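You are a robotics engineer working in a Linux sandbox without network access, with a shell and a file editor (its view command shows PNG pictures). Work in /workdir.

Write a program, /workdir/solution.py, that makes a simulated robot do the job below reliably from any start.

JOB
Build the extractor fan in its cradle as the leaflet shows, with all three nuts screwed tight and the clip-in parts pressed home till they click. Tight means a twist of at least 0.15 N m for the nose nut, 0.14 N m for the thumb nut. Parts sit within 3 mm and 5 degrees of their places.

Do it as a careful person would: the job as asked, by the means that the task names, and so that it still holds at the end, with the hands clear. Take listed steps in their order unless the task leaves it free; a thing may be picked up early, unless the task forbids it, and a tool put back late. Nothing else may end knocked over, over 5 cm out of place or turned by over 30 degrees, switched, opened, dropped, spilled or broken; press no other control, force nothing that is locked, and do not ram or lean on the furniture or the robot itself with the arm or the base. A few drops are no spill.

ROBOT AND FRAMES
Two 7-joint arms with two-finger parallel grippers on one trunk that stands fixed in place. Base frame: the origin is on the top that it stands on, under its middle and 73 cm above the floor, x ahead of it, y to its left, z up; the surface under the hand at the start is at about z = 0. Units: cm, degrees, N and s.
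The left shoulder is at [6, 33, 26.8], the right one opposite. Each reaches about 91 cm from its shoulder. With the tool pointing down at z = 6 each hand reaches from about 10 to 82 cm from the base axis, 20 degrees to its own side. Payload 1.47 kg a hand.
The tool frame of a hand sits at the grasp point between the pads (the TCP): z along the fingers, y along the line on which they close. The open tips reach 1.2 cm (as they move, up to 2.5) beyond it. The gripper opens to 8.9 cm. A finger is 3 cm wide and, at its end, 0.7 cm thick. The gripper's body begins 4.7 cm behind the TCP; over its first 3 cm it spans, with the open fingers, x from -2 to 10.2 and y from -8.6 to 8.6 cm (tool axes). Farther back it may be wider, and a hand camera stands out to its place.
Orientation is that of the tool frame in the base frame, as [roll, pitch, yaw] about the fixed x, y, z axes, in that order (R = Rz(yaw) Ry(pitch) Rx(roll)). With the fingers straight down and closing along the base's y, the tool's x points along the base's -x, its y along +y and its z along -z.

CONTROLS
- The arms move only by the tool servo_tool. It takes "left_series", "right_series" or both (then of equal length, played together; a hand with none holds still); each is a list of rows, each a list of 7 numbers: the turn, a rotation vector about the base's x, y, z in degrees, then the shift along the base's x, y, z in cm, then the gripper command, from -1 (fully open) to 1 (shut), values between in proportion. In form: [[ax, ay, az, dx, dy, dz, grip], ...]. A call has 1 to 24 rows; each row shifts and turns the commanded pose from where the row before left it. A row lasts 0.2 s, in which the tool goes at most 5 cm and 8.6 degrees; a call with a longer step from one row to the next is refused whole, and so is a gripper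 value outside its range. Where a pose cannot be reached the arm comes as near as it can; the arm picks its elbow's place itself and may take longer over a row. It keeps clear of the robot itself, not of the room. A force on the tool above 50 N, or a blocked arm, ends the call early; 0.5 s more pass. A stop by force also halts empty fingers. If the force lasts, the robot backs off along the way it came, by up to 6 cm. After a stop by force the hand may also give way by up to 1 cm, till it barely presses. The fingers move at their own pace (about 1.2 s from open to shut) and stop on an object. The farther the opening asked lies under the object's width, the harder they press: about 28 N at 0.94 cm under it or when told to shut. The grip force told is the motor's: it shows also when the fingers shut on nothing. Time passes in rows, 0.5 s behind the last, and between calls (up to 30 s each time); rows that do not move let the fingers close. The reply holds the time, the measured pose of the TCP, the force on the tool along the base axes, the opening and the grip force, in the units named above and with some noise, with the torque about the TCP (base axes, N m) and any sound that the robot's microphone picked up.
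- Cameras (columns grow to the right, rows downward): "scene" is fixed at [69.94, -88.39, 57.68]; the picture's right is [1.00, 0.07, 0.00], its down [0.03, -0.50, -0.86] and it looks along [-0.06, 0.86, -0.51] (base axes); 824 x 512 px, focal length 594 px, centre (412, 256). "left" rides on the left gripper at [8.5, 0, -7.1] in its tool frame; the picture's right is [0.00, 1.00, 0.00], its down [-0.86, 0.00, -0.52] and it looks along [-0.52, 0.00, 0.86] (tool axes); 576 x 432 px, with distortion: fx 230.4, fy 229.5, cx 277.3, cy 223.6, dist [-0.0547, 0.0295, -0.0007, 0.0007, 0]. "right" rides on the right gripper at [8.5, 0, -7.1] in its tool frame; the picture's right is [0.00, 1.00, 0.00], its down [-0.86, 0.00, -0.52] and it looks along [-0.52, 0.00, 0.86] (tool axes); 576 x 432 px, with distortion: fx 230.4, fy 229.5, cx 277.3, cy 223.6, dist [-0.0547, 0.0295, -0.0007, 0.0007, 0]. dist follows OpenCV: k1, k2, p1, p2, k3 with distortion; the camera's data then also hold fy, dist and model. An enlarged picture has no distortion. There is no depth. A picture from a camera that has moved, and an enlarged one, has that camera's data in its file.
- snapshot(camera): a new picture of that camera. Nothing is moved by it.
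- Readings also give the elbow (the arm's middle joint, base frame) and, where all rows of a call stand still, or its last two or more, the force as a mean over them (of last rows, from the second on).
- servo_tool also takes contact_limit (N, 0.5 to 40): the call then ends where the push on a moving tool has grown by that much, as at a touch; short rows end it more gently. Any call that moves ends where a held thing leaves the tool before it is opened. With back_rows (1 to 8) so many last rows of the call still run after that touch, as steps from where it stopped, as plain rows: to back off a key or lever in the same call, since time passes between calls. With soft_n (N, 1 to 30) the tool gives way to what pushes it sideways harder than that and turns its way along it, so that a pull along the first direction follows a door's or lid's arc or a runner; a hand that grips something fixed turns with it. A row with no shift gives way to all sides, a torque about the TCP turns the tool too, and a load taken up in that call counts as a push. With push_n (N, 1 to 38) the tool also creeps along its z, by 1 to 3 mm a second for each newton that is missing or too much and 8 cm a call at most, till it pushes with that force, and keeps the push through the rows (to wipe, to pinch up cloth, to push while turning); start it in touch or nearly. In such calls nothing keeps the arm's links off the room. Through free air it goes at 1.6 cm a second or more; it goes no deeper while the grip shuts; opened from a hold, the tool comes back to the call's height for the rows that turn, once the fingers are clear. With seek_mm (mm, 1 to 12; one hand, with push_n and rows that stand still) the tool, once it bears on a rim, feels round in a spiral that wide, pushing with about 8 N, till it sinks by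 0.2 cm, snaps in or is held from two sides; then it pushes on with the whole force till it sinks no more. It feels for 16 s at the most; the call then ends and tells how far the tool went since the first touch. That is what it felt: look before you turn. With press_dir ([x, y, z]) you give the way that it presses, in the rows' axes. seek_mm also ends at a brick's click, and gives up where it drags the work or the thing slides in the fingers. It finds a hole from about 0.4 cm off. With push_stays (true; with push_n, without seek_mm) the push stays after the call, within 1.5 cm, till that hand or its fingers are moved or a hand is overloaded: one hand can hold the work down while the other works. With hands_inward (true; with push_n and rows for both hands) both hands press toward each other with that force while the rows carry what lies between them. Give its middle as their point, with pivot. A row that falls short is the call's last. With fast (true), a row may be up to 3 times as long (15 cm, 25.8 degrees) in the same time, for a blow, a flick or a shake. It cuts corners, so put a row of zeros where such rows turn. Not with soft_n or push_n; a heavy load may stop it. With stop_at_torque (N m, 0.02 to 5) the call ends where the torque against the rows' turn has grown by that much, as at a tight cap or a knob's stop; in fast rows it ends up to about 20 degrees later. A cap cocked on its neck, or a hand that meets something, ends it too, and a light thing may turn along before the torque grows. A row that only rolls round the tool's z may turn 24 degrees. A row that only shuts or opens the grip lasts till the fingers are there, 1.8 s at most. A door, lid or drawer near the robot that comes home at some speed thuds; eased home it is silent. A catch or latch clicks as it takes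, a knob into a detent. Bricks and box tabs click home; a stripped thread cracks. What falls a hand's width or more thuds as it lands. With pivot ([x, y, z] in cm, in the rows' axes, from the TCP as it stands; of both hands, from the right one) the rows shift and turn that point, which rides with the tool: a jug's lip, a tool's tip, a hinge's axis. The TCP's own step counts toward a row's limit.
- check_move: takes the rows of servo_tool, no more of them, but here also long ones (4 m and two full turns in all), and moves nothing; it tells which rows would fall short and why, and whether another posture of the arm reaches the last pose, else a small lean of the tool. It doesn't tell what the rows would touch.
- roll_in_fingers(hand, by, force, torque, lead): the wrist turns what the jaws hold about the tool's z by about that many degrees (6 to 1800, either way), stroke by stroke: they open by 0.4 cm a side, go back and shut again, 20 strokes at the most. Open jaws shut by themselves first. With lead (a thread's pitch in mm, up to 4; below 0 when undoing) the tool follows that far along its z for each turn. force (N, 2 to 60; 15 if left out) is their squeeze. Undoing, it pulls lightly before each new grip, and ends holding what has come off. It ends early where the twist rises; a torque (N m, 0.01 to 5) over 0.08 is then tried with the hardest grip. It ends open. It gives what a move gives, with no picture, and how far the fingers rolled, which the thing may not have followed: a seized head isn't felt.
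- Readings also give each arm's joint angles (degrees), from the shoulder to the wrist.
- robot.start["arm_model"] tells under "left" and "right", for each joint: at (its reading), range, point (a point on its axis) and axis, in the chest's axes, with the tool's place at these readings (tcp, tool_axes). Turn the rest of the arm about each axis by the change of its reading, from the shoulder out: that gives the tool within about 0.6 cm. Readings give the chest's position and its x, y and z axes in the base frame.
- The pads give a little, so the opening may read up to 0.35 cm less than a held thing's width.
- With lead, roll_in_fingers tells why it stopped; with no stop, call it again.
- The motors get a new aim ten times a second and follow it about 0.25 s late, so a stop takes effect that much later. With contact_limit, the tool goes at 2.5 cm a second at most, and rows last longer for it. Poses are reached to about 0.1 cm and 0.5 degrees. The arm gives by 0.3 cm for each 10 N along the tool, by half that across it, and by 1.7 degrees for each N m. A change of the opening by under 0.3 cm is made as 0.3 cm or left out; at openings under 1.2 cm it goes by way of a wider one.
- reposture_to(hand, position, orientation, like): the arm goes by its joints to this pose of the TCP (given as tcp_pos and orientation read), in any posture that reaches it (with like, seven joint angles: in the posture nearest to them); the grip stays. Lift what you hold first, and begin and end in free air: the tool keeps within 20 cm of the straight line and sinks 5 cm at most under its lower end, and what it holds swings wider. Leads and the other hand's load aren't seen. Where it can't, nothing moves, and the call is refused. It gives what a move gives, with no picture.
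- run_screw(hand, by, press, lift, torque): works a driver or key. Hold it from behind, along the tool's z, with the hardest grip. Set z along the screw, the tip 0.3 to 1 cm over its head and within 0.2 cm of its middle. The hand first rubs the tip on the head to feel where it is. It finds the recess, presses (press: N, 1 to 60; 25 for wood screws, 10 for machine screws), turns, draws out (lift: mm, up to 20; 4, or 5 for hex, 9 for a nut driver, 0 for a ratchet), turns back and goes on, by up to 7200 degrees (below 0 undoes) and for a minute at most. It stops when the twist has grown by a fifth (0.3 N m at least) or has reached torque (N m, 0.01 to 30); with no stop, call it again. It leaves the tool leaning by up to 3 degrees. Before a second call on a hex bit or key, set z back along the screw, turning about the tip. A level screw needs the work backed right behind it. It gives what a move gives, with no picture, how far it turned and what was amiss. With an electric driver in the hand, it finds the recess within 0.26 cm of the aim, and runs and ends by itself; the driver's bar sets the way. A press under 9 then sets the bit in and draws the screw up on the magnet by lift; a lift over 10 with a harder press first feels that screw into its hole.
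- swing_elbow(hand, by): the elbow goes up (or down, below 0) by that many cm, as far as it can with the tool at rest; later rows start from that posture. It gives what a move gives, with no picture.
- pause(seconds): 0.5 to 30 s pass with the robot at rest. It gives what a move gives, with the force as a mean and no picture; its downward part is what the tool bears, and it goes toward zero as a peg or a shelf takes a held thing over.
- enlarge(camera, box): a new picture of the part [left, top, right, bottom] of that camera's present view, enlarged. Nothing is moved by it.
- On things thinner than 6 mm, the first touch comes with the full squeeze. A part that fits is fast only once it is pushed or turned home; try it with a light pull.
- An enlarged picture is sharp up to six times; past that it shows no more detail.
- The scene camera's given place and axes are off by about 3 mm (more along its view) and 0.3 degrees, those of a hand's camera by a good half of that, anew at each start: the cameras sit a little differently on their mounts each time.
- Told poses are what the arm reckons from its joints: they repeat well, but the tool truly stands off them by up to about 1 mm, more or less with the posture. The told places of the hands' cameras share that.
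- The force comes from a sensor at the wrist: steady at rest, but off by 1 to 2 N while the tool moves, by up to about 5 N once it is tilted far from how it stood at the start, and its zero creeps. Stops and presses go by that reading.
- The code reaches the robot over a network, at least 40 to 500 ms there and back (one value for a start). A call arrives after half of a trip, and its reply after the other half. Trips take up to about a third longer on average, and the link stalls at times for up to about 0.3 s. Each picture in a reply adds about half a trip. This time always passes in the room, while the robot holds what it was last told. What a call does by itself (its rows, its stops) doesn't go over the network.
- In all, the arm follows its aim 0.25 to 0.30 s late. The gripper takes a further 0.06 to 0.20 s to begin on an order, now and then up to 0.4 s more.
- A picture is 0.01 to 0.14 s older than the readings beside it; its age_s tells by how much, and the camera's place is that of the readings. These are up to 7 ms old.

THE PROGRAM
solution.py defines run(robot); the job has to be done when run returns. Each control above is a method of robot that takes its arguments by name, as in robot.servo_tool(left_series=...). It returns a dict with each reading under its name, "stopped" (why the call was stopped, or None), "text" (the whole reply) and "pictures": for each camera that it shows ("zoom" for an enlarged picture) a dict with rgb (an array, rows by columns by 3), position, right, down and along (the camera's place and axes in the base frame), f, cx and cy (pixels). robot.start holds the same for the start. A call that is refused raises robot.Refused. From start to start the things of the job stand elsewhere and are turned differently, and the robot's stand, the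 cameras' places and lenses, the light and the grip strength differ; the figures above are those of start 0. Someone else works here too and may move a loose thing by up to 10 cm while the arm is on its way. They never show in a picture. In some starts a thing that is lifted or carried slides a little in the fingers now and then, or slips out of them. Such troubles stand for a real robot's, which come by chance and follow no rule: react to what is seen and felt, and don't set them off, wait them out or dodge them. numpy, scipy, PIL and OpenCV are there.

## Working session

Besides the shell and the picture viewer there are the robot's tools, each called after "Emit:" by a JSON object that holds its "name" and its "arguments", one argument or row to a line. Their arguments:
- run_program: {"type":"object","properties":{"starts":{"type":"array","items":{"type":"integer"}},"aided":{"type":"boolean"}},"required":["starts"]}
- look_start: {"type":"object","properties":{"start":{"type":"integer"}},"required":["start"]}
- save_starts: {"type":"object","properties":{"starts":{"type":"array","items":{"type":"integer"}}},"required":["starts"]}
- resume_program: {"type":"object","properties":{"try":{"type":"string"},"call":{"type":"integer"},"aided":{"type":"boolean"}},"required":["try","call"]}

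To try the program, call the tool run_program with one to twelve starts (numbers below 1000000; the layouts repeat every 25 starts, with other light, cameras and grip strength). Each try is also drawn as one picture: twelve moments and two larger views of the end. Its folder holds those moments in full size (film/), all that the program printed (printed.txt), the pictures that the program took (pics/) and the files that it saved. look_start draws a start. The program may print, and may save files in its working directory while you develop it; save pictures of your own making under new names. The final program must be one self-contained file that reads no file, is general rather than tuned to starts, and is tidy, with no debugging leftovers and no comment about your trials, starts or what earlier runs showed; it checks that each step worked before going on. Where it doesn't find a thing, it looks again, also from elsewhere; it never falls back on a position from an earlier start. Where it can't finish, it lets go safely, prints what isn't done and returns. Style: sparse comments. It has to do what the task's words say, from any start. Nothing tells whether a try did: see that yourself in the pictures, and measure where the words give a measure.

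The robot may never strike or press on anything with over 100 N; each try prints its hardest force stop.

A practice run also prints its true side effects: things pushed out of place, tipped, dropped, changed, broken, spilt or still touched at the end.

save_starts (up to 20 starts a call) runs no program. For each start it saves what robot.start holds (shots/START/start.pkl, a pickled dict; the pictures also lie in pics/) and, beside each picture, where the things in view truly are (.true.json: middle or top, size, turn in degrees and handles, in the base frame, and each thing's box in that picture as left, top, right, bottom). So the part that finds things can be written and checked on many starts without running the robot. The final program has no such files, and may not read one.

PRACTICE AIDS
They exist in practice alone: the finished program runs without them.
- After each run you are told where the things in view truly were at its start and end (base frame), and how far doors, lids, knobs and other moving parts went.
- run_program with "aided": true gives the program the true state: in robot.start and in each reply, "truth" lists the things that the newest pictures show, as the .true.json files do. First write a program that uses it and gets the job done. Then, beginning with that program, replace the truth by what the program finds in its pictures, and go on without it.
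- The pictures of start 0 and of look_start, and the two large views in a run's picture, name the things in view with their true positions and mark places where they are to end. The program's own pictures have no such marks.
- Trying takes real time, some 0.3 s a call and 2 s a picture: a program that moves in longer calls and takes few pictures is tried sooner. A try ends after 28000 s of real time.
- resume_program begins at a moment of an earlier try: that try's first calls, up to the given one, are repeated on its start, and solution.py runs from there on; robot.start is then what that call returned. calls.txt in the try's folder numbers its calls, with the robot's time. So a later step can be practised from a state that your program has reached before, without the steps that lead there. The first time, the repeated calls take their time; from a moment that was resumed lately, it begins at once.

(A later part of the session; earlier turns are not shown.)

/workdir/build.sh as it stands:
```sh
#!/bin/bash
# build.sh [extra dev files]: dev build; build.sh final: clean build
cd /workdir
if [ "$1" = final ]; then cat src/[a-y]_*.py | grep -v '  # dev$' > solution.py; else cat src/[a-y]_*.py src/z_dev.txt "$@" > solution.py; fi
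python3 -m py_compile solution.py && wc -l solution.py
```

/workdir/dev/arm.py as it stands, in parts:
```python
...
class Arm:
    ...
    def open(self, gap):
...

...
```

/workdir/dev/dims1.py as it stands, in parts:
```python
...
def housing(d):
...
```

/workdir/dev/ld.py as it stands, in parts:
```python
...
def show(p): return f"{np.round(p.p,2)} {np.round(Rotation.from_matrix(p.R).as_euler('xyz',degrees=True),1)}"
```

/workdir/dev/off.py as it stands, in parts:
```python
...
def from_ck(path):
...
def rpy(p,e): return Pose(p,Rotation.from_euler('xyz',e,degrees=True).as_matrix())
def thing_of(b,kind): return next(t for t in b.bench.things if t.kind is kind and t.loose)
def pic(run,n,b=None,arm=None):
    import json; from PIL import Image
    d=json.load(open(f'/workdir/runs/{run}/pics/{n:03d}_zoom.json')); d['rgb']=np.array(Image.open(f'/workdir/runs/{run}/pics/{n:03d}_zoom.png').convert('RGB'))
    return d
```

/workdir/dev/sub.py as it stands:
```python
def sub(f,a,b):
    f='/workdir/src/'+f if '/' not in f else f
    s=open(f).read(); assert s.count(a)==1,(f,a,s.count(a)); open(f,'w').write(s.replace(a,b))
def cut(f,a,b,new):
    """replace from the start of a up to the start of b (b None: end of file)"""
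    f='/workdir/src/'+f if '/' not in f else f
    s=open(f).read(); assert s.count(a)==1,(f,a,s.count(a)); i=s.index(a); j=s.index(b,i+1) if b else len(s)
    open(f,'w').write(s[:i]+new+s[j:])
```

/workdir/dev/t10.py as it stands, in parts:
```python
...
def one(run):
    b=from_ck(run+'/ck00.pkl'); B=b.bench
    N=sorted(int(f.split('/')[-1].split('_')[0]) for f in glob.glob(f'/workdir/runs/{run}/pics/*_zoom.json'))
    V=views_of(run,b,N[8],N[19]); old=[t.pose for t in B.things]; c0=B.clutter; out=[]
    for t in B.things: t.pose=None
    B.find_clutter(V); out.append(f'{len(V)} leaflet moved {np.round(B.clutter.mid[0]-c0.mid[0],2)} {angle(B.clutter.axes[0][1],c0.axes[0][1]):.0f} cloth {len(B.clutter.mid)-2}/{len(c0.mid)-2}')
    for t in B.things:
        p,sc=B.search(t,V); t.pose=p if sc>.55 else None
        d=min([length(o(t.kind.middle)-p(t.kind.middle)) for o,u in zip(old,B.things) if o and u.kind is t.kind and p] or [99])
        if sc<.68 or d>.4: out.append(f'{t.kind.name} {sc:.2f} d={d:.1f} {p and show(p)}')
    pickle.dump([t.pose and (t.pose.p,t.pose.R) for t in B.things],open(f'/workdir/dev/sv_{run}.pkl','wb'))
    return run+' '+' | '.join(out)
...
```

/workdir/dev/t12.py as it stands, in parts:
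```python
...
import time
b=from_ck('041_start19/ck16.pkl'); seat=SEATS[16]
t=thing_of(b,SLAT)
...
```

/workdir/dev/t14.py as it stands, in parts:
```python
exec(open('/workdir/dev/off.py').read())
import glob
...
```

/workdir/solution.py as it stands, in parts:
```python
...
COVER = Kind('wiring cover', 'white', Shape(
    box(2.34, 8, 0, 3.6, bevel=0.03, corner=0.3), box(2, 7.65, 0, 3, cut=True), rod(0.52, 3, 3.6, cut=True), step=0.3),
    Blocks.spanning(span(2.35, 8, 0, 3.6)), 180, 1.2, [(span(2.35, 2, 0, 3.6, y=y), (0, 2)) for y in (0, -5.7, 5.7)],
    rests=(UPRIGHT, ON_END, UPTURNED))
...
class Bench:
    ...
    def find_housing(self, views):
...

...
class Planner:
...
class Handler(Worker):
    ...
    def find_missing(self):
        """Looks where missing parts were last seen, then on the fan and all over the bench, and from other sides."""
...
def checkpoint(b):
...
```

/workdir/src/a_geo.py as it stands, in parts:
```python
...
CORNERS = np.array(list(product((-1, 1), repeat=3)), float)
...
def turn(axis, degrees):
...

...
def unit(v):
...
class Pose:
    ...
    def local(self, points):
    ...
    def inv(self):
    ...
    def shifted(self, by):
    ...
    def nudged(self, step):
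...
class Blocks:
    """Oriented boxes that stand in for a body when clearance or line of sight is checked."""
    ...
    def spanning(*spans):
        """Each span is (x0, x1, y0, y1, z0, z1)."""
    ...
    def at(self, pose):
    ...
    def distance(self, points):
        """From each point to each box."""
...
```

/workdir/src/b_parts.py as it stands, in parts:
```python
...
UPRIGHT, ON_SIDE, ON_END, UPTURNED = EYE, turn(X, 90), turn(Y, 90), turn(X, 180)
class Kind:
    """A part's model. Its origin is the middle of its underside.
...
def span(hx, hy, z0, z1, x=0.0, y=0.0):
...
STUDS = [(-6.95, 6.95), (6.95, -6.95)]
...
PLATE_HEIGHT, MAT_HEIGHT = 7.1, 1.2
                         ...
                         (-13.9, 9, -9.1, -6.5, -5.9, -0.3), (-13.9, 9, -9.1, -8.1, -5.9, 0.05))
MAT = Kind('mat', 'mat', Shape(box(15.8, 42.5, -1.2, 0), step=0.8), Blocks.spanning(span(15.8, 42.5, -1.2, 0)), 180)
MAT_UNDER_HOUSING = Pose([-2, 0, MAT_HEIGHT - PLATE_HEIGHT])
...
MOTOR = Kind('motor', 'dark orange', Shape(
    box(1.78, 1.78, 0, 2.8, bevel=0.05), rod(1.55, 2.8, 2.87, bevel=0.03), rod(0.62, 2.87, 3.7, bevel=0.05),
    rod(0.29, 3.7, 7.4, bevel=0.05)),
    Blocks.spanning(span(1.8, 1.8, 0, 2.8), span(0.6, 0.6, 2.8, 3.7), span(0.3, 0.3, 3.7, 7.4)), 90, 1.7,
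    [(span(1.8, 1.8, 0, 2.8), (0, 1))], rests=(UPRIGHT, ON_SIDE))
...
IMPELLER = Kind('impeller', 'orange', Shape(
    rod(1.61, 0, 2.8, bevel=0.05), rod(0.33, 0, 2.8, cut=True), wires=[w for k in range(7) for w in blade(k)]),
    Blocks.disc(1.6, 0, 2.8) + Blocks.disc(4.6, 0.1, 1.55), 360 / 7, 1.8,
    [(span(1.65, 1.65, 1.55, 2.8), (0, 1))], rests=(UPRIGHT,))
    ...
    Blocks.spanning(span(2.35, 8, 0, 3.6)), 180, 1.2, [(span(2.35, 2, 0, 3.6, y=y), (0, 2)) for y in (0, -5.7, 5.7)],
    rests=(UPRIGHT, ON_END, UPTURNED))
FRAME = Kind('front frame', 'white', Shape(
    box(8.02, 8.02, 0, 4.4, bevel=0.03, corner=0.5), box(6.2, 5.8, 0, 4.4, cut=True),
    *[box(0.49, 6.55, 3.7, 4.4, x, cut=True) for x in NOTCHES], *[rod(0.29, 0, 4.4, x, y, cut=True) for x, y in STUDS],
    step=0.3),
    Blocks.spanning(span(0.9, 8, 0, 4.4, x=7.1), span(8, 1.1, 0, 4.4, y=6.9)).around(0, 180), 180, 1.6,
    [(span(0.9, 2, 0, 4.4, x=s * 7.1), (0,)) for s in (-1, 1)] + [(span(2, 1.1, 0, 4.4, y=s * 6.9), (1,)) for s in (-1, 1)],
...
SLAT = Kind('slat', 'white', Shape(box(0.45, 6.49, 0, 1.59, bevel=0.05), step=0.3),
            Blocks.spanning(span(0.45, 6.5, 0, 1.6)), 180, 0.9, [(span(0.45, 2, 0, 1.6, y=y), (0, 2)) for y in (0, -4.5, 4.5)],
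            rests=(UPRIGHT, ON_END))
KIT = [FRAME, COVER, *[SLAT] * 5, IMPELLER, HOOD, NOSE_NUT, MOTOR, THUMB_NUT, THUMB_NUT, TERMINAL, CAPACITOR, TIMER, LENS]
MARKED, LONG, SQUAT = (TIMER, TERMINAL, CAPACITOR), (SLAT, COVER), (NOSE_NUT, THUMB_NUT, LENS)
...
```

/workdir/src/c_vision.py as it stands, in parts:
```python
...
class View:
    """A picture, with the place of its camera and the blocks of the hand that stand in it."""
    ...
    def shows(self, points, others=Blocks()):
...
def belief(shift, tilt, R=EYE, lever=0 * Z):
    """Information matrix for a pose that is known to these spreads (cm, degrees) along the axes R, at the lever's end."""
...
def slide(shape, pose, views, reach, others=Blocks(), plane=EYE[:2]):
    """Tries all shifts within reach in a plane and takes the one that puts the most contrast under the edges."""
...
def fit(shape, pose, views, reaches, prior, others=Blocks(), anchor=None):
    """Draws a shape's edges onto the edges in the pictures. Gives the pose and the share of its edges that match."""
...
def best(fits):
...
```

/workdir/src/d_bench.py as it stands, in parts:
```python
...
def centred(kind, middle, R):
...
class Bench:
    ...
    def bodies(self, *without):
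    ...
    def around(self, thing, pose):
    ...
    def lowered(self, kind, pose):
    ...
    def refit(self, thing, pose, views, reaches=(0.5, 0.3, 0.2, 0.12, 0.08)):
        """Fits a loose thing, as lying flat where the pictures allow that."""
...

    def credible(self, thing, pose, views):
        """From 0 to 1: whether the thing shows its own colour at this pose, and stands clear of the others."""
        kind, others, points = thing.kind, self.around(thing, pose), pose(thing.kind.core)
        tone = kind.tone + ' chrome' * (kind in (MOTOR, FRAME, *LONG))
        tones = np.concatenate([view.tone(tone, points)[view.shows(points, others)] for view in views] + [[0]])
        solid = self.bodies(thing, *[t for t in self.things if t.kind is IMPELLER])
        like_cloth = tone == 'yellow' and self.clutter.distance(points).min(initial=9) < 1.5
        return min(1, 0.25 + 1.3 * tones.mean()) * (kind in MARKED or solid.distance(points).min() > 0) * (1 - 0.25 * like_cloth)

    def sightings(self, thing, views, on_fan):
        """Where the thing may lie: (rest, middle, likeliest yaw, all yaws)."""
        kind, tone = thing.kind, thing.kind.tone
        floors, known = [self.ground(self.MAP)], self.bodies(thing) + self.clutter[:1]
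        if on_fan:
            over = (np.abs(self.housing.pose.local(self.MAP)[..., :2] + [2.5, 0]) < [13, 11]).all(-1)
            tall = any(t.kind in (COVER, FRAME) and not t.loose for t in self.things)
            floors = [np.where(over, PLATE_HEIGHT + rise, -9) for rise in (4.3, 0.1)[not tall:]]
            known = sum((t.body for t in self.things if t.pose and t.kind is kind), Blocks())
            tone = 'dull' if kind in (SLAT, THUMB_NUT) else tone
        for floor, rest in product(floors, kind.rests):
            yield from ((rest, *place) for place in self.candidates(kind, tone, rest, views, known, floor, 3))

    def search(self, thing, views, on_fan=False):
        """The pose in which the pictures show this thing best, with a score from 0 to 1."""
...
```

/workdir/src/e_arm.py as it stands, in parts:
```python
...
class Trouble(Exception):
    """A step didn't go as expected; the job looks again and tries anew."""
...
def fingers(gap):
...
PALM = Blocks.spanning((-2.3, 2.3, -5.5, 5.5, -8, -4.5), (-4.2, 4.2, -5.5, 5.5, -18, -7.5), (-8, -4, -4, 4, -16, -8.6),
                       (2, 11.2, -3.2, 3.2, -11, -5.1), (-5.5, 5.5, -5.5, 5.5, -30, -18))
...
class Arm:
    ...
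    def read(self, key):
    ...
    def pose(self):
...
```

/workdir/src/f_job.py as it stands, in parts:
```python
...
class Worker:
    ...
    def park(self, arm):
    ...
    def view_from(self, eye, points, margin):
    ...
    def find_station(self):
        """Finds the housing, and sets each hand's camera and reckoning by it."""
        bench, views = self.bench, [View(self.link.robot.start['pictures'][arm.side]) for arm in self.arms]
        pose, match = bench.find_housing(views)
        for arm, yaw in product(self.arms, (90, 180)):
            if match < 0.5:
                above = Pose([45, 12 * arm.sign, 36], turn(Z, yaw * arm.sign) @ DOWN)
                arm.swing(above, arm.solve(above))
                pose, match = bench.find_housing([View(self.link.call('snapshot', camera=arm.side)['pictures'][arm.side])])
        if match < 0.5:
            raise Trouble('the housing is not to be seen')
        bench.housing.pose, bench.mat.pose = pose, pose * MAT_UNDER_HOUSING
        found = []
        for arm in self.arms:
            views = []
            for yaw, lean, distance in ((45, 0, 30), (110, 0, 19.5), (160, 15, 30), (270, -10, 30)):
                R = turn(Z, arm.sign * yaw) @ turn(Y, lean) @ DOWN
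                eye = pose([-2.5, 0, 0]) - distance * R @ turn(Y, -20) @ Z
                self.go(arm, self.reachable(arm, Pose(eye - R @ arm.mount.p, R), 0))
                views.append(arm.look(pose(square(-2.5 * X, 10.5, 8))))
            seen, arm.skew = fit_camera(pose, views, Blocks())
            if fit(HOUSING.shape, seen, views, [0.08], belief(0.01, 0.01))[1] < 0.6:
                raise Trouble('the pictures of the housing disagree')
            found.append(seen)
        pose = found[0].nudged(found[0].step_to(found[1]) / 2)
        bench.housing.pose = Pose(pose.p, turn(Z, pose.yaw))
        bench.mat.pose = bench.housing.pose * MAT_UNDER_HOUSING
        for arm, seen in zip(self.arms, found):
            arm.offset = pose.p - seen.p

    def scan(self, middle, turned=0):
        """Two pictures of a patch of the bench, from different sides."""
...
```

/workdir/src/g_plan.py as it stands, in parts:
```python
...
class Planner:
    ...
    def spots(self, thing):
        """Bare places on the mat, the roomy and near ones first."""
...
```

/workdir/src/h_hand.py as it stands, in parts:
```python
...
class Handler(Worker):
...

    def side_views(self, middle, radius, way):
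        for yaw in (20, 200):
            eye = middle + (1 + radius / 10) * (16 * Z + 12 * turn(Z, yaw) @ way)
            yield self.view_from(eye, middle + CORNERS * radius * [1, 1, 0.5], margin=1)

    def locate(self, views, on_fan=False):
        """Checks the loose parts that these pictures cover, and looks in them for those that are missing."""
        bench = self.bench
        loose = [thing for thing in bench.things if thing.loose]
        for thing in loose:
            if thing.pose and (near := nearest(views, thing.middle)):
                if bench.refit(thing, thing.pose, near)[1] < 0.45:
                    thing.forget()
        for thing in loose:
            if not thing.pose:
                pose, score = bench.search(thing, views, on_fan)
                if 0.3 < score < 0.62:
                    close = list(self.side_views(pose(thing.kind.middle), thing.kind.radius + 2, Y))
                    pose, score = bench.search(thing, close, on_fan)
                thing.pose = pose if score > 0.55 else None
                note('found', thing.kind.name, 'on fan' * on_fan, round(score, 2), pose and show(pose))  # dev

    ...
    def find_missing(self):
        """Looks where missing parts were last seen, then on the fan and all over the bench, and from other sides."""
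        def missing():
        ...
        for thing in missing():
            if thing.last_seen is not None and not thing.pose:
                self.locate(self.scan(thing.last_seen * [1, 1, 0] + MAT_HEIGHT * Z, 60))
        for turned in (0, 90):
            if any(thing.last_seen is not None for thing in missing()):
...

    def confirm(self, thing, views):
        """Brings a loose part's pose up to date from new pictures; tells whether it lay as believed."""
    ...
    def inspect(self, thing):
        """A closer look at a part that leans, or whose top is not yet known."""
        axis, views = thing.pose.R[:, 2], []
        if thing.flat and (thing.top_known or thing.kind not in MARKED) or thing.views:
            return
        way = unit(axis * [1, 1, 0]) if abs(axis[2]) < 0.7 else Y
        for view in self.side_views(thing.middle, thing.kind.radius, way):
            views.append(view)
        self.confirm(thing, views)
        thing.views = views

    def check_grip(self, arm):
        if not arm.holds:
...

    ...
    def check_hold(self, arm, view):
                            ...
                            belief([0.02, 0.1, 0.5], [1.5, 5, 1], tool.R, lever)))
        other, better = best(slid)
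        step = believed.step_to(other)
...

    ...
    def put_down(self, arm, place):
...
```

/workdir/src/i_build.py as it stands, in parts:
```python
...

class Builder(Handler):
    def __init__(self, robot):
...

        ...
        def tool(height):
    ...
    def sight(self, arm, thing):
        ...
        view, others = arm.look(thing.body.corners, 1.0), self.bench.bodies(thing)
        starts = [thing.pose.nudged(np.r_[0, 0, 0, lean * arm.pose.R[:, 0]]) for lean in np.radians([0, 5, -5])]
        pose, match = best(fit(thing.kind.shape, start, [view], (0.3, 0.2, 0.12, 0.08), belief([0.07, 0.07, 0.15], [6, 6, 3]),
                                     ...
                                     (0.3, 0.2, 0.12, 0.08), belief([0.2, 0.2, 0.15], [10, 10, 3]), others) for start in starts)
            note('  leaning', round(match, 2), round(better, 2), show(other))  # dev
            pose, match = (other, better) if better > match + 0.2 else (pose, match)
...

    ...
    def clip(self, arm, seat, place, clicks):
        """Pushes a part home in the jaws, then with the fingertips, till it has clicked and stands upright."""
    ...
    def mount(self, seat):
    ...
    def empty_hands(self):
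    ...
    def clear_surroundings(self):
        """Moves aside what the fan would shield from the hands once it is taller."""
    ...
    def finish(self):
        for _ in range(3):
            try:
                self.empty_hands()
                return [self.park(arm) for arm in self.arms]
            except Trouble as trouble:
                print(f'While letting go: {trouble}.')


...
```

```bash
cd /workdir && python3 - <<'EOF'
exec(open('/workdir/dev/sub.py').read())
sub('b_parts.py',"""for y in (0, -4.5, 4.5)],
            rests=(UPRIGHT, ON_END))""","""for y in (0, -4.5, 4.5)],
            rests=(UPRIGHT, ON_END, ON_SIDE))""")
sub('b_parts.py',"rests=(UPRIGHT, ON_END, UPTURNED))","rests=(UPRIGHT, ON_END, UPTURNED, ON_SIDE))")
f='d_bench.py'
cut(f,"    def credible(self, thing, pose, views):","    def sightings",'''    def credible(self, thing, pose, views):
        """From 0 to 1: whether the thing shows its own colour at this pose, and stands clear of the others."""
        kind, board, points = thing.kind, self.clutter[:2], pose(thing.kind.core)
        others, solid = self.around(thing, pose) + board, self.bodies(thing, *[t for t in self.things if t.kind is IMPELLER])
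        tone = kind.tone + ' chrome' * (kind in (MOTOR, FRAME, *LONG)) + ' dark' * (kind in LONG and bool(abs(pose.R[2, 1]) > 0.7))
        tones = np.concatenate([view.tone(tone, points)[view.shows(points, others)] for view in views] + [[0]])
        clear = (board if kind in MARKED else solid + board).distance(points).min() > 0
        like_cloth = tone == 'yellow' and self.clutter.distance(points).min(initial=9) < 1.5
        return min(1, 0.25 + 1.3 * tones.mean()) * clear * (1 - 0.25 * like_cloth)

''')
EOF
./build.sh; cat dev/t10.py; cat > /tmp/l.py <<'EOF'
exec(open('/workdir/dev/off.py').read())
run='043_start38'
calls=[l.split() for l in open(f'/workdir/runs/{run}/calls.txt')]
en=[int(c[0]) for c in calls if c[-1]=='enlarge']
pn=sorted(int(f.split('_')[0]) for f in os.listdir(f'/workdir/runs/{run}/pics') if f.endswith('zoom.png'))
b=from_ck(run+'/ck16.pkl'); th=thing_of(b,SLAT); th.pose=None
def V(c):
    d=pic(run,pn[en.index(c)]); cam=View(d).cam
    arm=b.arms[1]; v=View(d,(fingers(2)+PALM[:1]).at(cam*arm.mount.inv())); v.cam=(v.cam*arm.skew).shifted(arm.offset); return v
def note(*a,level=1): print(*a)
v=V(1215); p,m=b.bench.refit(th,rpy([49.06,-26.46,7.69],[90,0,-89.8]),[v]); print(show(p),m,b.bench.credible(th,p,[v]))
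later=[c for c in en if c>1215]; print(later[:20])
for cs in (later[:2],later[4:16]):
    t=time.time(); p,m=b.bench.search(th,[V(c) for c in cs]); print(p and show(p),m,time.time()-t)
EOF
python3 /tmp/l.py 2>&1 | grep -v -i gimbal
```

```text
1949 solution.py
exec(open('/workdir/dev/vw2.py').read().split("\nif __name__")[0])
import warnings; warnings.simplefilter('ignore')
def one(run):
    b=from_ck(run+'/ck00.pkl'); B=b.bench
    N=sorted(int(f.split('/')[-1].split('_')[0]) for f in glob.glob(f'/workdir/runs/{run}/pics/*_zoom.json'))
    V=views_of(run,b,N[8],N[19]); old=[t.pose for t in B.things]; c0=B.clutter; out=[]
    for t in B.things: t.pose=None
    B.find_clutter(V); out.append(f'{len(V)} leaflet moved {np.round(B.clutter.mid[0]-c0.mid[0],2)} {angle(B.clutter.axes[0][1],c0.axes[0][1]):.0f} cloth {len(B.clutter.mid)-2}/{len(c0.mid)-2}')
    for t in B.things:
        p,sc=B.search(t,V); t.pose=p if sc>.55 else None
        d=min([length(o(t.kind.middle)-p(t.kind.middle)) for o,u in zip(old,B.things) if o and u.kind is t.kind and p] or [99])
        if sc<.68 or d>.4: out.append(f'{t.kind.name} {sc:.2f} d={d:.1f} {p and show(p)}')
    pickle.dump([t.pose and (t.pose.p,t.pose.R) for t in B.things],open(f'/workdir/dev/sv_{run}.pkl','wb'))
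    return run+' '+' | '.join(out)
if __name__=='__main__':
    from multiprocessing import Pool
    cv2.setNumThreads(1)
    with Pool(2) as p:
        for r in p.imap(one,sorted(f.split('/')[-2] for a in sys.argv[1:] for f in glob.glob(f'/workdir/runs/{a}*/ck00.pkl'))): print(r,flush=True)
[ 49.15 -26.39   7.7 ] [ 90.    0.  -88.3] 0.818426522912657 1.0
[1217, 1219, 1221, 1223, 1226, 1229, 1231, 1233, 1235, 1237, 1239, 1241, 1243, 1245, 1248, 1250, 1252, 1254, 1257, 1259]
    slat 0.91 0.91 [ 47.43 -26.34   7.7 ] [90.  -0.  85.9]
[ 47.43 -26.34   7.7 ] [90.  -0.  85.9] 0.9063274352922152 0.8918423652648926
    slat 0.67 0.0 [ 33.7  -11.53   0.12] [ 0.  -6.2  2.2]
    slat 0.38 0.0 [ 28.24 -32.32   0.  ] [ 0.   0.  92.4]
    slat 0.62 0.0 [ 33.68 -11.55   0.19] [-0.9 -5.8  2.2]
    slat 0.3 0.0 [26.6   8.29  0.46] [-95.4  90.   -3.3]
    slat 0.39 0.0 [ 28.04 -32.81   0.46] [-15.2  90.   77.1]
    slat 0.39 0.0 [ 28.31 -32.81   0.46] [-28.7  90.   63.6]
    slat 0.78 0.78 [ 47.46 -26.51   7.69] [90.  -0.  95.3]
    slat 0.25 0.19 [78.93  3.22  6.49] [90.   0.  27.7]
    slat 0.7 0.0 [ 29.16 -32.16   6.11] [86.5 -2.7 87.8]
[ 47.46 -26.51   7.69] [90.  -0.  95.3] 0.7849818952742893 5.14065408706665
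```

```bash
cd /workdir && time python3 dev/t10.py 043 032_start1[5-8] 032_start2[0134] 2>&1 | cut -c1-330
```

```text
032_start15 12 leaflet moved [0. 0. 0.] 0 cloth 7/7
032_start16 12 leaflet moved [0. 0. 0.] 0 cloth 6/6
032_start17 12 leaflet moved [0. 0. 0.] 0 cloth 7/7
032_start18 12 leaflet moved [0. 0. 0.] 0 cloth 7/7
032_start20 12 leaflet moved [0. 0. 0.] 0 cloth 6/6
032_start21 12 leaflet moved [0. 0. 0.] 0 cloth 7/7
032_start23 12 leaflet moved [0. 0. 0.] 0 cloth 7/7
032_start24 12 leaflet moved [0. 0. 0.] 0 cloth 6/6 | timer module 0.66 d=0.0 [ 65.75 -35.97   1.82] [90.   0.  70.3]
043_start38 12 leaflet moved [0. 0. 0.] 0 cloth 7/7
043_start39 12 leaflet moved [0. 0. 0.] 0 cloth 7/7
043_start44 12 leaflet moved [0. 0. 0.] 0 cloth 7/7
043_start47 12 leaflet moved [0. 0. 0.] 0 cloth 6/6
043_start50 12 leaflet moved [0. 0. 0.] 0 cloth 7/7
043_start51 12 leaflet moved [0. 0. 0.] 0 cloth 7/7
043_start52 12 leaflet moved [0. 0. 0.] 0 cloth 7/7
043_start53 12 leaflet moved [0. 0. 0.] 0 cloth 7/7
043_start54 12 leaflet moved [0. 0. 0.] 0 cloth 7/7
043_start55 12 leaflet moved [0. 0. 0.] 0 cloth 7/7
043_start56 12 leaflet moved [0. 0. 0.] 0 cloth 6/6
043_start57 12 leaflet moved [0. 0. 0.] 0 cloth 7/7
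real	5m52.736s
user	10m24.301s
sys	0m1.965s
```

```bash
cd /workdir && ./build.sh final && awk 'length>125{print FILENAME":"FNR": "length": "$0}' src/[a-y]_*.py | grep -v "# dev$"; python3 -m pyflakes solution.py 2>&1 | head; grep -n "#" solution.py | grep -v "^.*# -----" | cut -c1-150
```

```text
1854 solution.py
src/b_parts.py:103: 127:             Blocks.spanning(span(0.45, 6.5, 0, 1.6)), 180, 0.9, [(span(0.45, 2, 0, 1.6, y=y), (0, 2)) for y in (0, -4.5, 4.5)],
src/d_bench.py:147: 126:         cloth = cv2.morphologyEx(cv2.morphologyEx(cloth, cv2.MORPH_CLOSE, np.ones((3, 3))), cv2.MORPH_OPEN, np.ones((13, 13)))
src/d_bench.py:169: 132:             poses += [centred(kind, middle, turn(Z, a) @ turn(axis, lean) @ rest) for a, axis, lean in product(yaws, (X, Y), leans)]
src/d_bench.py:191: 131:         tone = kind.tone + ' chrome' * (kind in (MOTOR, FRAME, *LONG)) + ' dark' * (kind in LONG and bool(abs(pose.R[2, 1]) > 0.7))
src/d_bench.py:222: 133:             results.append((pose, match * self.credible(thing, pose, near) * (1 if rest is kind.rests[0] or kind is SLAT else 0.88)))
src/g_plan.py:97: 131:         self.taken = Blocks.spanning((-13, 8, -8, 8, 0, 5.3), *[span(1, 1, 0, 6.3, x, y) for x, y in STUDS]).at(bench.housing.pose)
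src/h_hand.py:49: 129:                 self.locate(list(self.side_views(self.bench.housing.pose([-2.5, 0, 2]), 9, turn(Z, turned) @ [0, 0.6, 0])), True)
src/h_hand.py:140: 128:         pose, match = fit(shape, slide(shape, believed, [view], 0.25, plane=axes[:2] * [[1], [0.6]]), [view], (0.15, 0.1, 0.06),
src/h_hand.py:141: 133:                           belief([0.01 if thing.kind is SLAT else 0.15, 0.1, 0.01], [0.5, 0.5, 0.7], tool.R, lever), anchor=believed)
src/h_hand.py:145: 142:             slid.append(fit(shape, slide(shape, start, [view], 0.9, plane=np.array([0.15 * axes[1], Z])), [view], (0.3, 0.2, 0.15, 0.1, 0.06),
src/h_hand.py:193: 128:         return self.put_down(arm, self.bench.lowered(thing.kind, centred(thing.kind, next(self.planner.spots(thing)), upright)))
src/i_build.py:143: 126:         pose, match = best(fit(thing.kind.shape, start, [view], (0.3, 0.2, 0.12, 0.08), belief([0.07, 0.07, 0.15], [6, 6, 3]),
src/i_build.py:149: 128:                                      (0.3, 0.2, 0.12, 0.08), belief([0.2, 0.2, 0.15], [10, 10, 3]), others) for start in starts)
python3.13: No module named pyflakes
353:# Ranges of (blueness, greenness, brightness) against the mat's colour in the same picture.
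485:            # Blur and glare make a thing look a little larger or smaller; that must not pass for distance.
1040:                # The room is not as believed, so the arms feel their way from here on.
1249:            # A long part on its side is too long to be taken by its ends, so it is stood on one of them first.
1251:            # A finger is too wide to turn a squat part all the way, so that is put down leaning and settles by itself.
1478:        # A grasp that comes to nothing is not tried again.
1524:        # The spot stays barred if the part cannot be put down there.
1628:                # The thread has it already.
1631:            # A touch above the rim means that the part hangs lower in the jaws than believed.
1638:            # A nut looks much the same from both ends, and this one may have landed upside down.
1665:        # A part that is jammed high up would give way with a blow under the full force.
1747:            # Opened under load, the jaws would lunge and drag the part along.
1755:                # A slat looks the same from both edges, but only one of them clips in.
```

```bash
cd /workdir && python3 - <<'EOF'
exec(open('/workdir/dev/sub.py').read())
sub('b_parts.py',"""            Blocks.spanning(span(0.45, 6.5, 0, 1.6)), 180, 0.9, [(span(0.45, 2, 0, 1.6, y=y), (0, 2)) for y in (0, -4.5, 4.5)],
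            rests=(UPRIGHT, ON_END, ON_SIDE))""","""            Blocks.spanning(span(0.45, 6.5, 0, 1.6)), 180, 0.9,
            [(span(0.45, 2, 0, 1.6, y=y), (0, 2)) for y in (0, -4.5, 4.5)], rests=(UPRIGHT, ON_END, ON_SIDE))""")
f='d_bench.py'
sub(f,"""        cloth = cv2.morphologyEx(cv2.morphologyEx(cloth, cv2.MORPH_CLOSE, np.ones((3, 3))), cv2.MORPH_OPEN, np.ones((13, 13)))
""","""        for operation, size in ((cv2.MORPH_CLOSE, 3), (cv2.MORPH_OPEN, 13)):
            cloth = cv2.morphologyEx(cloth, operation, np.ones((size, size)))
""")
sub(f,"""            poses += [centred(kind, middle, turn(Z, a) @ turn(axis, lean) @ rest) for a, axis, lean in product(yaws, (X, Y), leans)]
""","""            poses += [centred(kind, middle, turn(Z, a) @ turn(axis, lean) @ rest)
                      for a, axis, lean in product(yaws, (X, Y), leans)]
""")
sub(f,"""        tone = kind.tone + ' chrome' * (kind in (MOTOR, FRAME, *LONG)) + ' dark' * (kind in LONG and bool(abs(pose.R[2, 1]) > 0.7))
""","""        tone = kind.tone + ' chrome' * (kind in (MOTOR, FRAME, *LONG))
        if kind in LONG and abs(pose.R[2, 1]) > 0.7:
            tone += ' dark'
""")
sub(f,"""            results.append((pose, match * self.credible(thing, pose, near) * (1 if rest is kind.rests[0] or kind is SLAT else 0.88)))
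""","""            usual = rest is kind.rests[0] or kind is SLAT
            results.append((pose, match * self.credible(thing, pose, near) * (1 if usual else 0.88)))
""")
sub('g_plan.py',"""        self.taken = Blocks.spanning((-13, 8, -8, 8, 0, 5.3), *[span(1, 1, 0, 6.3, x, y) for x, y in STUDS]).at(bench.housing.pose)
""","""        self.taken = FINISHED_FAN.at(bench.housing.pose)
""")
sub('b_parts.py',"MAT = Kind('mat'","FINISHED_FAN = Blocks.spanning((-13, 8, -8, 8, 0, 5.3), *[span(1, 1, 0, 6.3, x, y) for x, y in STUDS])\nMAT = Kind('mat'")
f='h_hand.py'
sub(f,"""                self.locate(list(self.side_views(self.bench.housing.pose([-2.5, 0, 2]), 9, turn(Z, turned) @ [0, 0.6, 0])), True)
""","""                views = self.side_views(self.bench.housing.pose([-2.5, 0, 2]), 9, turn(Z, turned) @ [0, 0.6, 0])
                self.locate(views, on_fan=True)
""")
cut(f,"    def side_views(self","    def locate(",'''    def side_views(self, middle, radius, way):
        eyes = [middle + (1 + radius / 10) * (16 * Z + 12 * turn(Z, yaw) @ way) for yaw in (20, 200)]
        return [self.view_from(eye, middle + CORNERS * radius * [1, 1, 0.5], margin=1) for eye in eyes]

''')
sub(f,"close = list(self.side_views(pose(thing.kind.middle), thing.kind.radius + 2, Y))","close = self.side_views(pose(thing.kind.middle), thing.kind.radius + 2, Y)")
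cut(f,"        axis, views = thing.pose.R[:, 2], []","    def check_grip",'''        if thing.flat and (thing.top_known or thing.kind not in MARKED) or thing.views:
            return
        axis = thing.pose.R[:, 2]
        views = self.side_views(thing.middle, thing.kind.radius, unit(axis * [1, 1, 0]) if abs(axis[2]) < 0.7 else Y)
        self.confirm(thing, views)
        thing.views = views

''')
cut(f,"        pose, match = fit(shape, slide(shape, believed","        other, better = best(slid)",'''        start = slide(shape, believed, [view], 0.25, plane=axes[:2] * [[1], [0.6]])
        firm = belief([0.01 if thing.kind is SLAT else 0.15, 0.1, 0.01], [0.5, 0.5, 0.7], tool.R, lever)
        pose, match = fit(shape, start, [view], (0.15, 0.1, 0.06), firm, anchor=believed)
        slid, slack = [], belief([0.02, 0.1, 0.5], [1.5, 5, 1], tool.R, lever)
        for spin in np.outer([0, -0.15, 0.15, -0.35, 0.35] if match < 0.6 else [0], axes[1]):
            start = believed.nudged(np.r_[np.cross(lever, spin) - 0.5 * Z, spin])
            start = slide(shape, start, [view], 0.9, plane=np.array([0.15 * axes[1], Z]))
            slid.append(fit(shape, start, [view], (0.3, 0.2, 0.15, 0.1, 0.06), slack))
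''')
sub(f,"""        return self.put_down(arm, self.bench.lowered(thing.kind, centred(thing.kind, next(self.planner.spots(thing)), upright)))
""","""        for spot in self.planner.spots(thing):
            return self.put_down(arm, self.bench.lowered(thing.kind, centred(thing.kind, spot, upright)))
        raise Trouble(f'there is no room to put the {thing.kind.name} down')
""")
f='i_build.py'
cut(f,"        starts = [thing.pose.nudged(np.r_[0, 0, 0, lean","            note('  leaning'",'''        shape, reaches = thing.kind.shape, (0.3, 0.2, 0.12, 0.08)
        starts = [thing.pose.nudged(np.r_[0, 0, 0, lean * arm.pose.R[:, 0]]) for lean in np.radians([0, 5, -5])]
        pose, match = best(fit(shape, start, [view], reaches, belief([0.07, 0.07, 0.15], [6, 6, 3]), others, thing.pose)
                           for start in starts)
        if match < 0.7 and thing.kind.radius < 4:
            starts = [Pose(thing.pose.p + 0.45 * Z, turn(turn(Z, yaw) @ X, lean) @ thing.pose.R)
                      for yaw, lean in [(0, 0), *product(range(0, 360, 45), (15, 30))]]
            other, better = best(fit(shape, slide(shape, start, [view], 0.4, others), [view], reaches,
                                     belief([0.2, 0.2, 0.15], [10, 10, 3]), others) for start in starts)
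''')
sub(f,"""        for _ in range(3):
            try:
                self.empty_hands()
                return [self.park(arm) for arm in self.arms]
""","""        for _ in range(3 if self.bench.mat.pose else 0):
            try:
                self.empty_hands()
                for arm in self.arms:
                    self.park(arm)
                return
""")
EOF
./build.sh && awk 'length>125{print FILENAME":"FNR": "length}' src/[a-y]_*.py | head -30 | tr '\n' ' '; sed -n '/def build/,/def clear_surr/p' src/i_build.py
```

```text
1959 solution.py
src/h_hand.py:59: 172 src/h_hand.py:148: 141 src/i_build.py:15: 163 src/i_build.py:52: 167 src/i_build.py:62: 126 src/i_build.py:65: 130 src/i_build.py:124: 127 src/i_build.py:153: 188 src/i_build.py:248: 226     def build(self):
        if not self.planner:
            self.find_station()
            self.planner = Planner(self.bench, self.arms)
            self.survey()
        while self.todo:
            checkpoint(self)  # dev
            seat = self.todo[0]
            for attempt in range(10):
                try:
                    self.empty_hands()
                    self.find_missing()
                    if seat.kind is COVER:
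                        self.clear_surroundings()
                    self.mount(seat)
                    break
                except Trouble as trouble:
                    note('TROUBLE', trouble)  # dev
                    if attempt == 9:
                        raise
            self.todo.pop(0)

    def clear_surroundings(self):
```

```bash
cd /workdir && python3 - <<'EOF'
exec(open('/workdir/dev/sub.py').read())
f='i_build.py'
cut(f,"    def build(self):","    def clear_surroundings",'''    def next_step(self):
        self.empty_hands()
        self.find_missing()
        if self.todo[0].kind is COVER:
            self.clear_surroundings()
        self.mount(self.todo[0])
        self.todo.pop(0)

    def build(self):
        if not self.planner:  # dev
            self.prepare()  # dev
        while self.todo:
            checkpoint(self)  # dev
            persist(self.next_step, 10)

''')
sub(f,"""        if not self.planner:  # dev
            self.prepare()  # dev
        while""","""        if self.planner: return self.build_on()  # dev
        persist(self.find_station, 3)
        self.planner = Planner(self.bench, self.arms)
        persist(self.survey, 3)
        self.build_on()  # dev
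    def build_on(self):  # dev
        while""")
sub(f,"class Builder(Handler):",'''def persist(step, tries):
    """Runs a step till it gets through without trouble."""
    for _ in range(tries - 1):
        try:
            return step()
        except Trouble:
            note('TROUBLE', sys.exc_info()[1])  # dev
            continue
    return step()


class Builder(Handler):''')
f='f_job.py'
sub(f,"""        bench, views = self.bench, [View(self.link.robot.start['pictures'][arm.side]) for arm in self.arms]
        pose, match = bench.find_housing(views)
""","""        bench, first = self.bench, [View(self.link.robot.start['pictures'][arm.side]) for arm in self.arms]
        pose, match = (None, 0) if bench.housing.pose else bench.find_housing(first)
""")
sub(f,"""            views = []
            for yaw, lean, distance""","""            views, arm.skew = [], Pose()
            for yaw, lean, distance""")
EOF
./build.sh final && sed -n '/^def persist/,/^class Builder/p;/def next_step/,$p' solution.py; ./build.sh; sed -n '/def find_station/,/raise Trouble/p' src/f_job.py
```

```text
1869 solution.py
def persist(step, tries):
    """Runs a step till it gets through without trouble."""
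    for _ in range(tries - 1):
        try:
            return step()
        except Trouble:
            continue
    return step()


class Builder(Handler):
    def next_step(self):
        self.empty_hands()
        self.find_missing()
        if self.todo[0].kind is COVER:
            self.clear_surroundings()
        self.mount(self.todo[0])
        self.todo.pop(0)

    def build(self):
        persist(self.find_station, 3)
        self.planner = Planner(self.bench, self.arms)
        persist(self.survey, 3)
        while self.todo:
            persist(self.next_step, 10)

    def clear_surroundings(self):
        """Moves aside what the fan would shield from the hands once it is taller."""
        for thing in self.bench.things:
            if thing.loose and thing.pose and thing.kind not in (COVER, FRAME) and self.planner.hemmed_in(thing):
                if move := self.planner.aside(thing, self.planner.taken):
                    self.shift_part(*move)

    def finish(self):
        for _ in range(3 if self.bench.mat.pose else 0):
            try:
                self.empty_hands()
                for arm in self.arms:
                    self.park(arm)
                return
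            except Trouble as trouble:
                print(f'While letting go: {trouble}.')


def run(robot):
    builder = Builder(robot)
    try:
        builder.build()
    except Trouble as trouble:
        print(f'Stopped: {trouble}. Not fitted:', ', '.join(seat.kind.name for seat in builder.todo))
    finally:
        builder.finish()
1967 solution.py
    def find_station(self):
        """Finds the housing, and sets each hand's camera and reckoning by it."""
        bench, first = self.bench, [View(self.link.robot.start['pictures'][arm.side]) for arm in self.arms]
        pose, match = (None, 0) if bench.housing.pose else bench.find_housing(first)
        for arm, yaw in product(self.arms, (90, 180)):
            if match < 0.5:
                above = Pose([45, 12 * arm.sign, 36], turn(Z, yaw * arm.sign) @ DOWN)
                arm.swing(above, arm.solve(above))
                pose, match = bench.find_housing([View(self.link.call('snapshot', camera=arm.side)['pictures'][arm.side])])
        if match < 0.5:
            raise Trouble('the housing is not to be seen')
```

```bash
cd /workdir && python3 - <<'EOF'
exec(open('/workdir/dev/sub.py').read())
sub('h_hand.py',"""                self.locate(self.scan(thing.last_seen * [1, 1, 0] + MAT_HEIGHT * Z, 60))
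""","""                mat = self.bench.mat.pose
                self.locate(self.scan(mat(np.clip(mat.local(thing.last_seen), [-13, -36, 0], [13, 36, 0])), 60))
""")
EOF
./build.sh
```

```text
1968 solution.py
```

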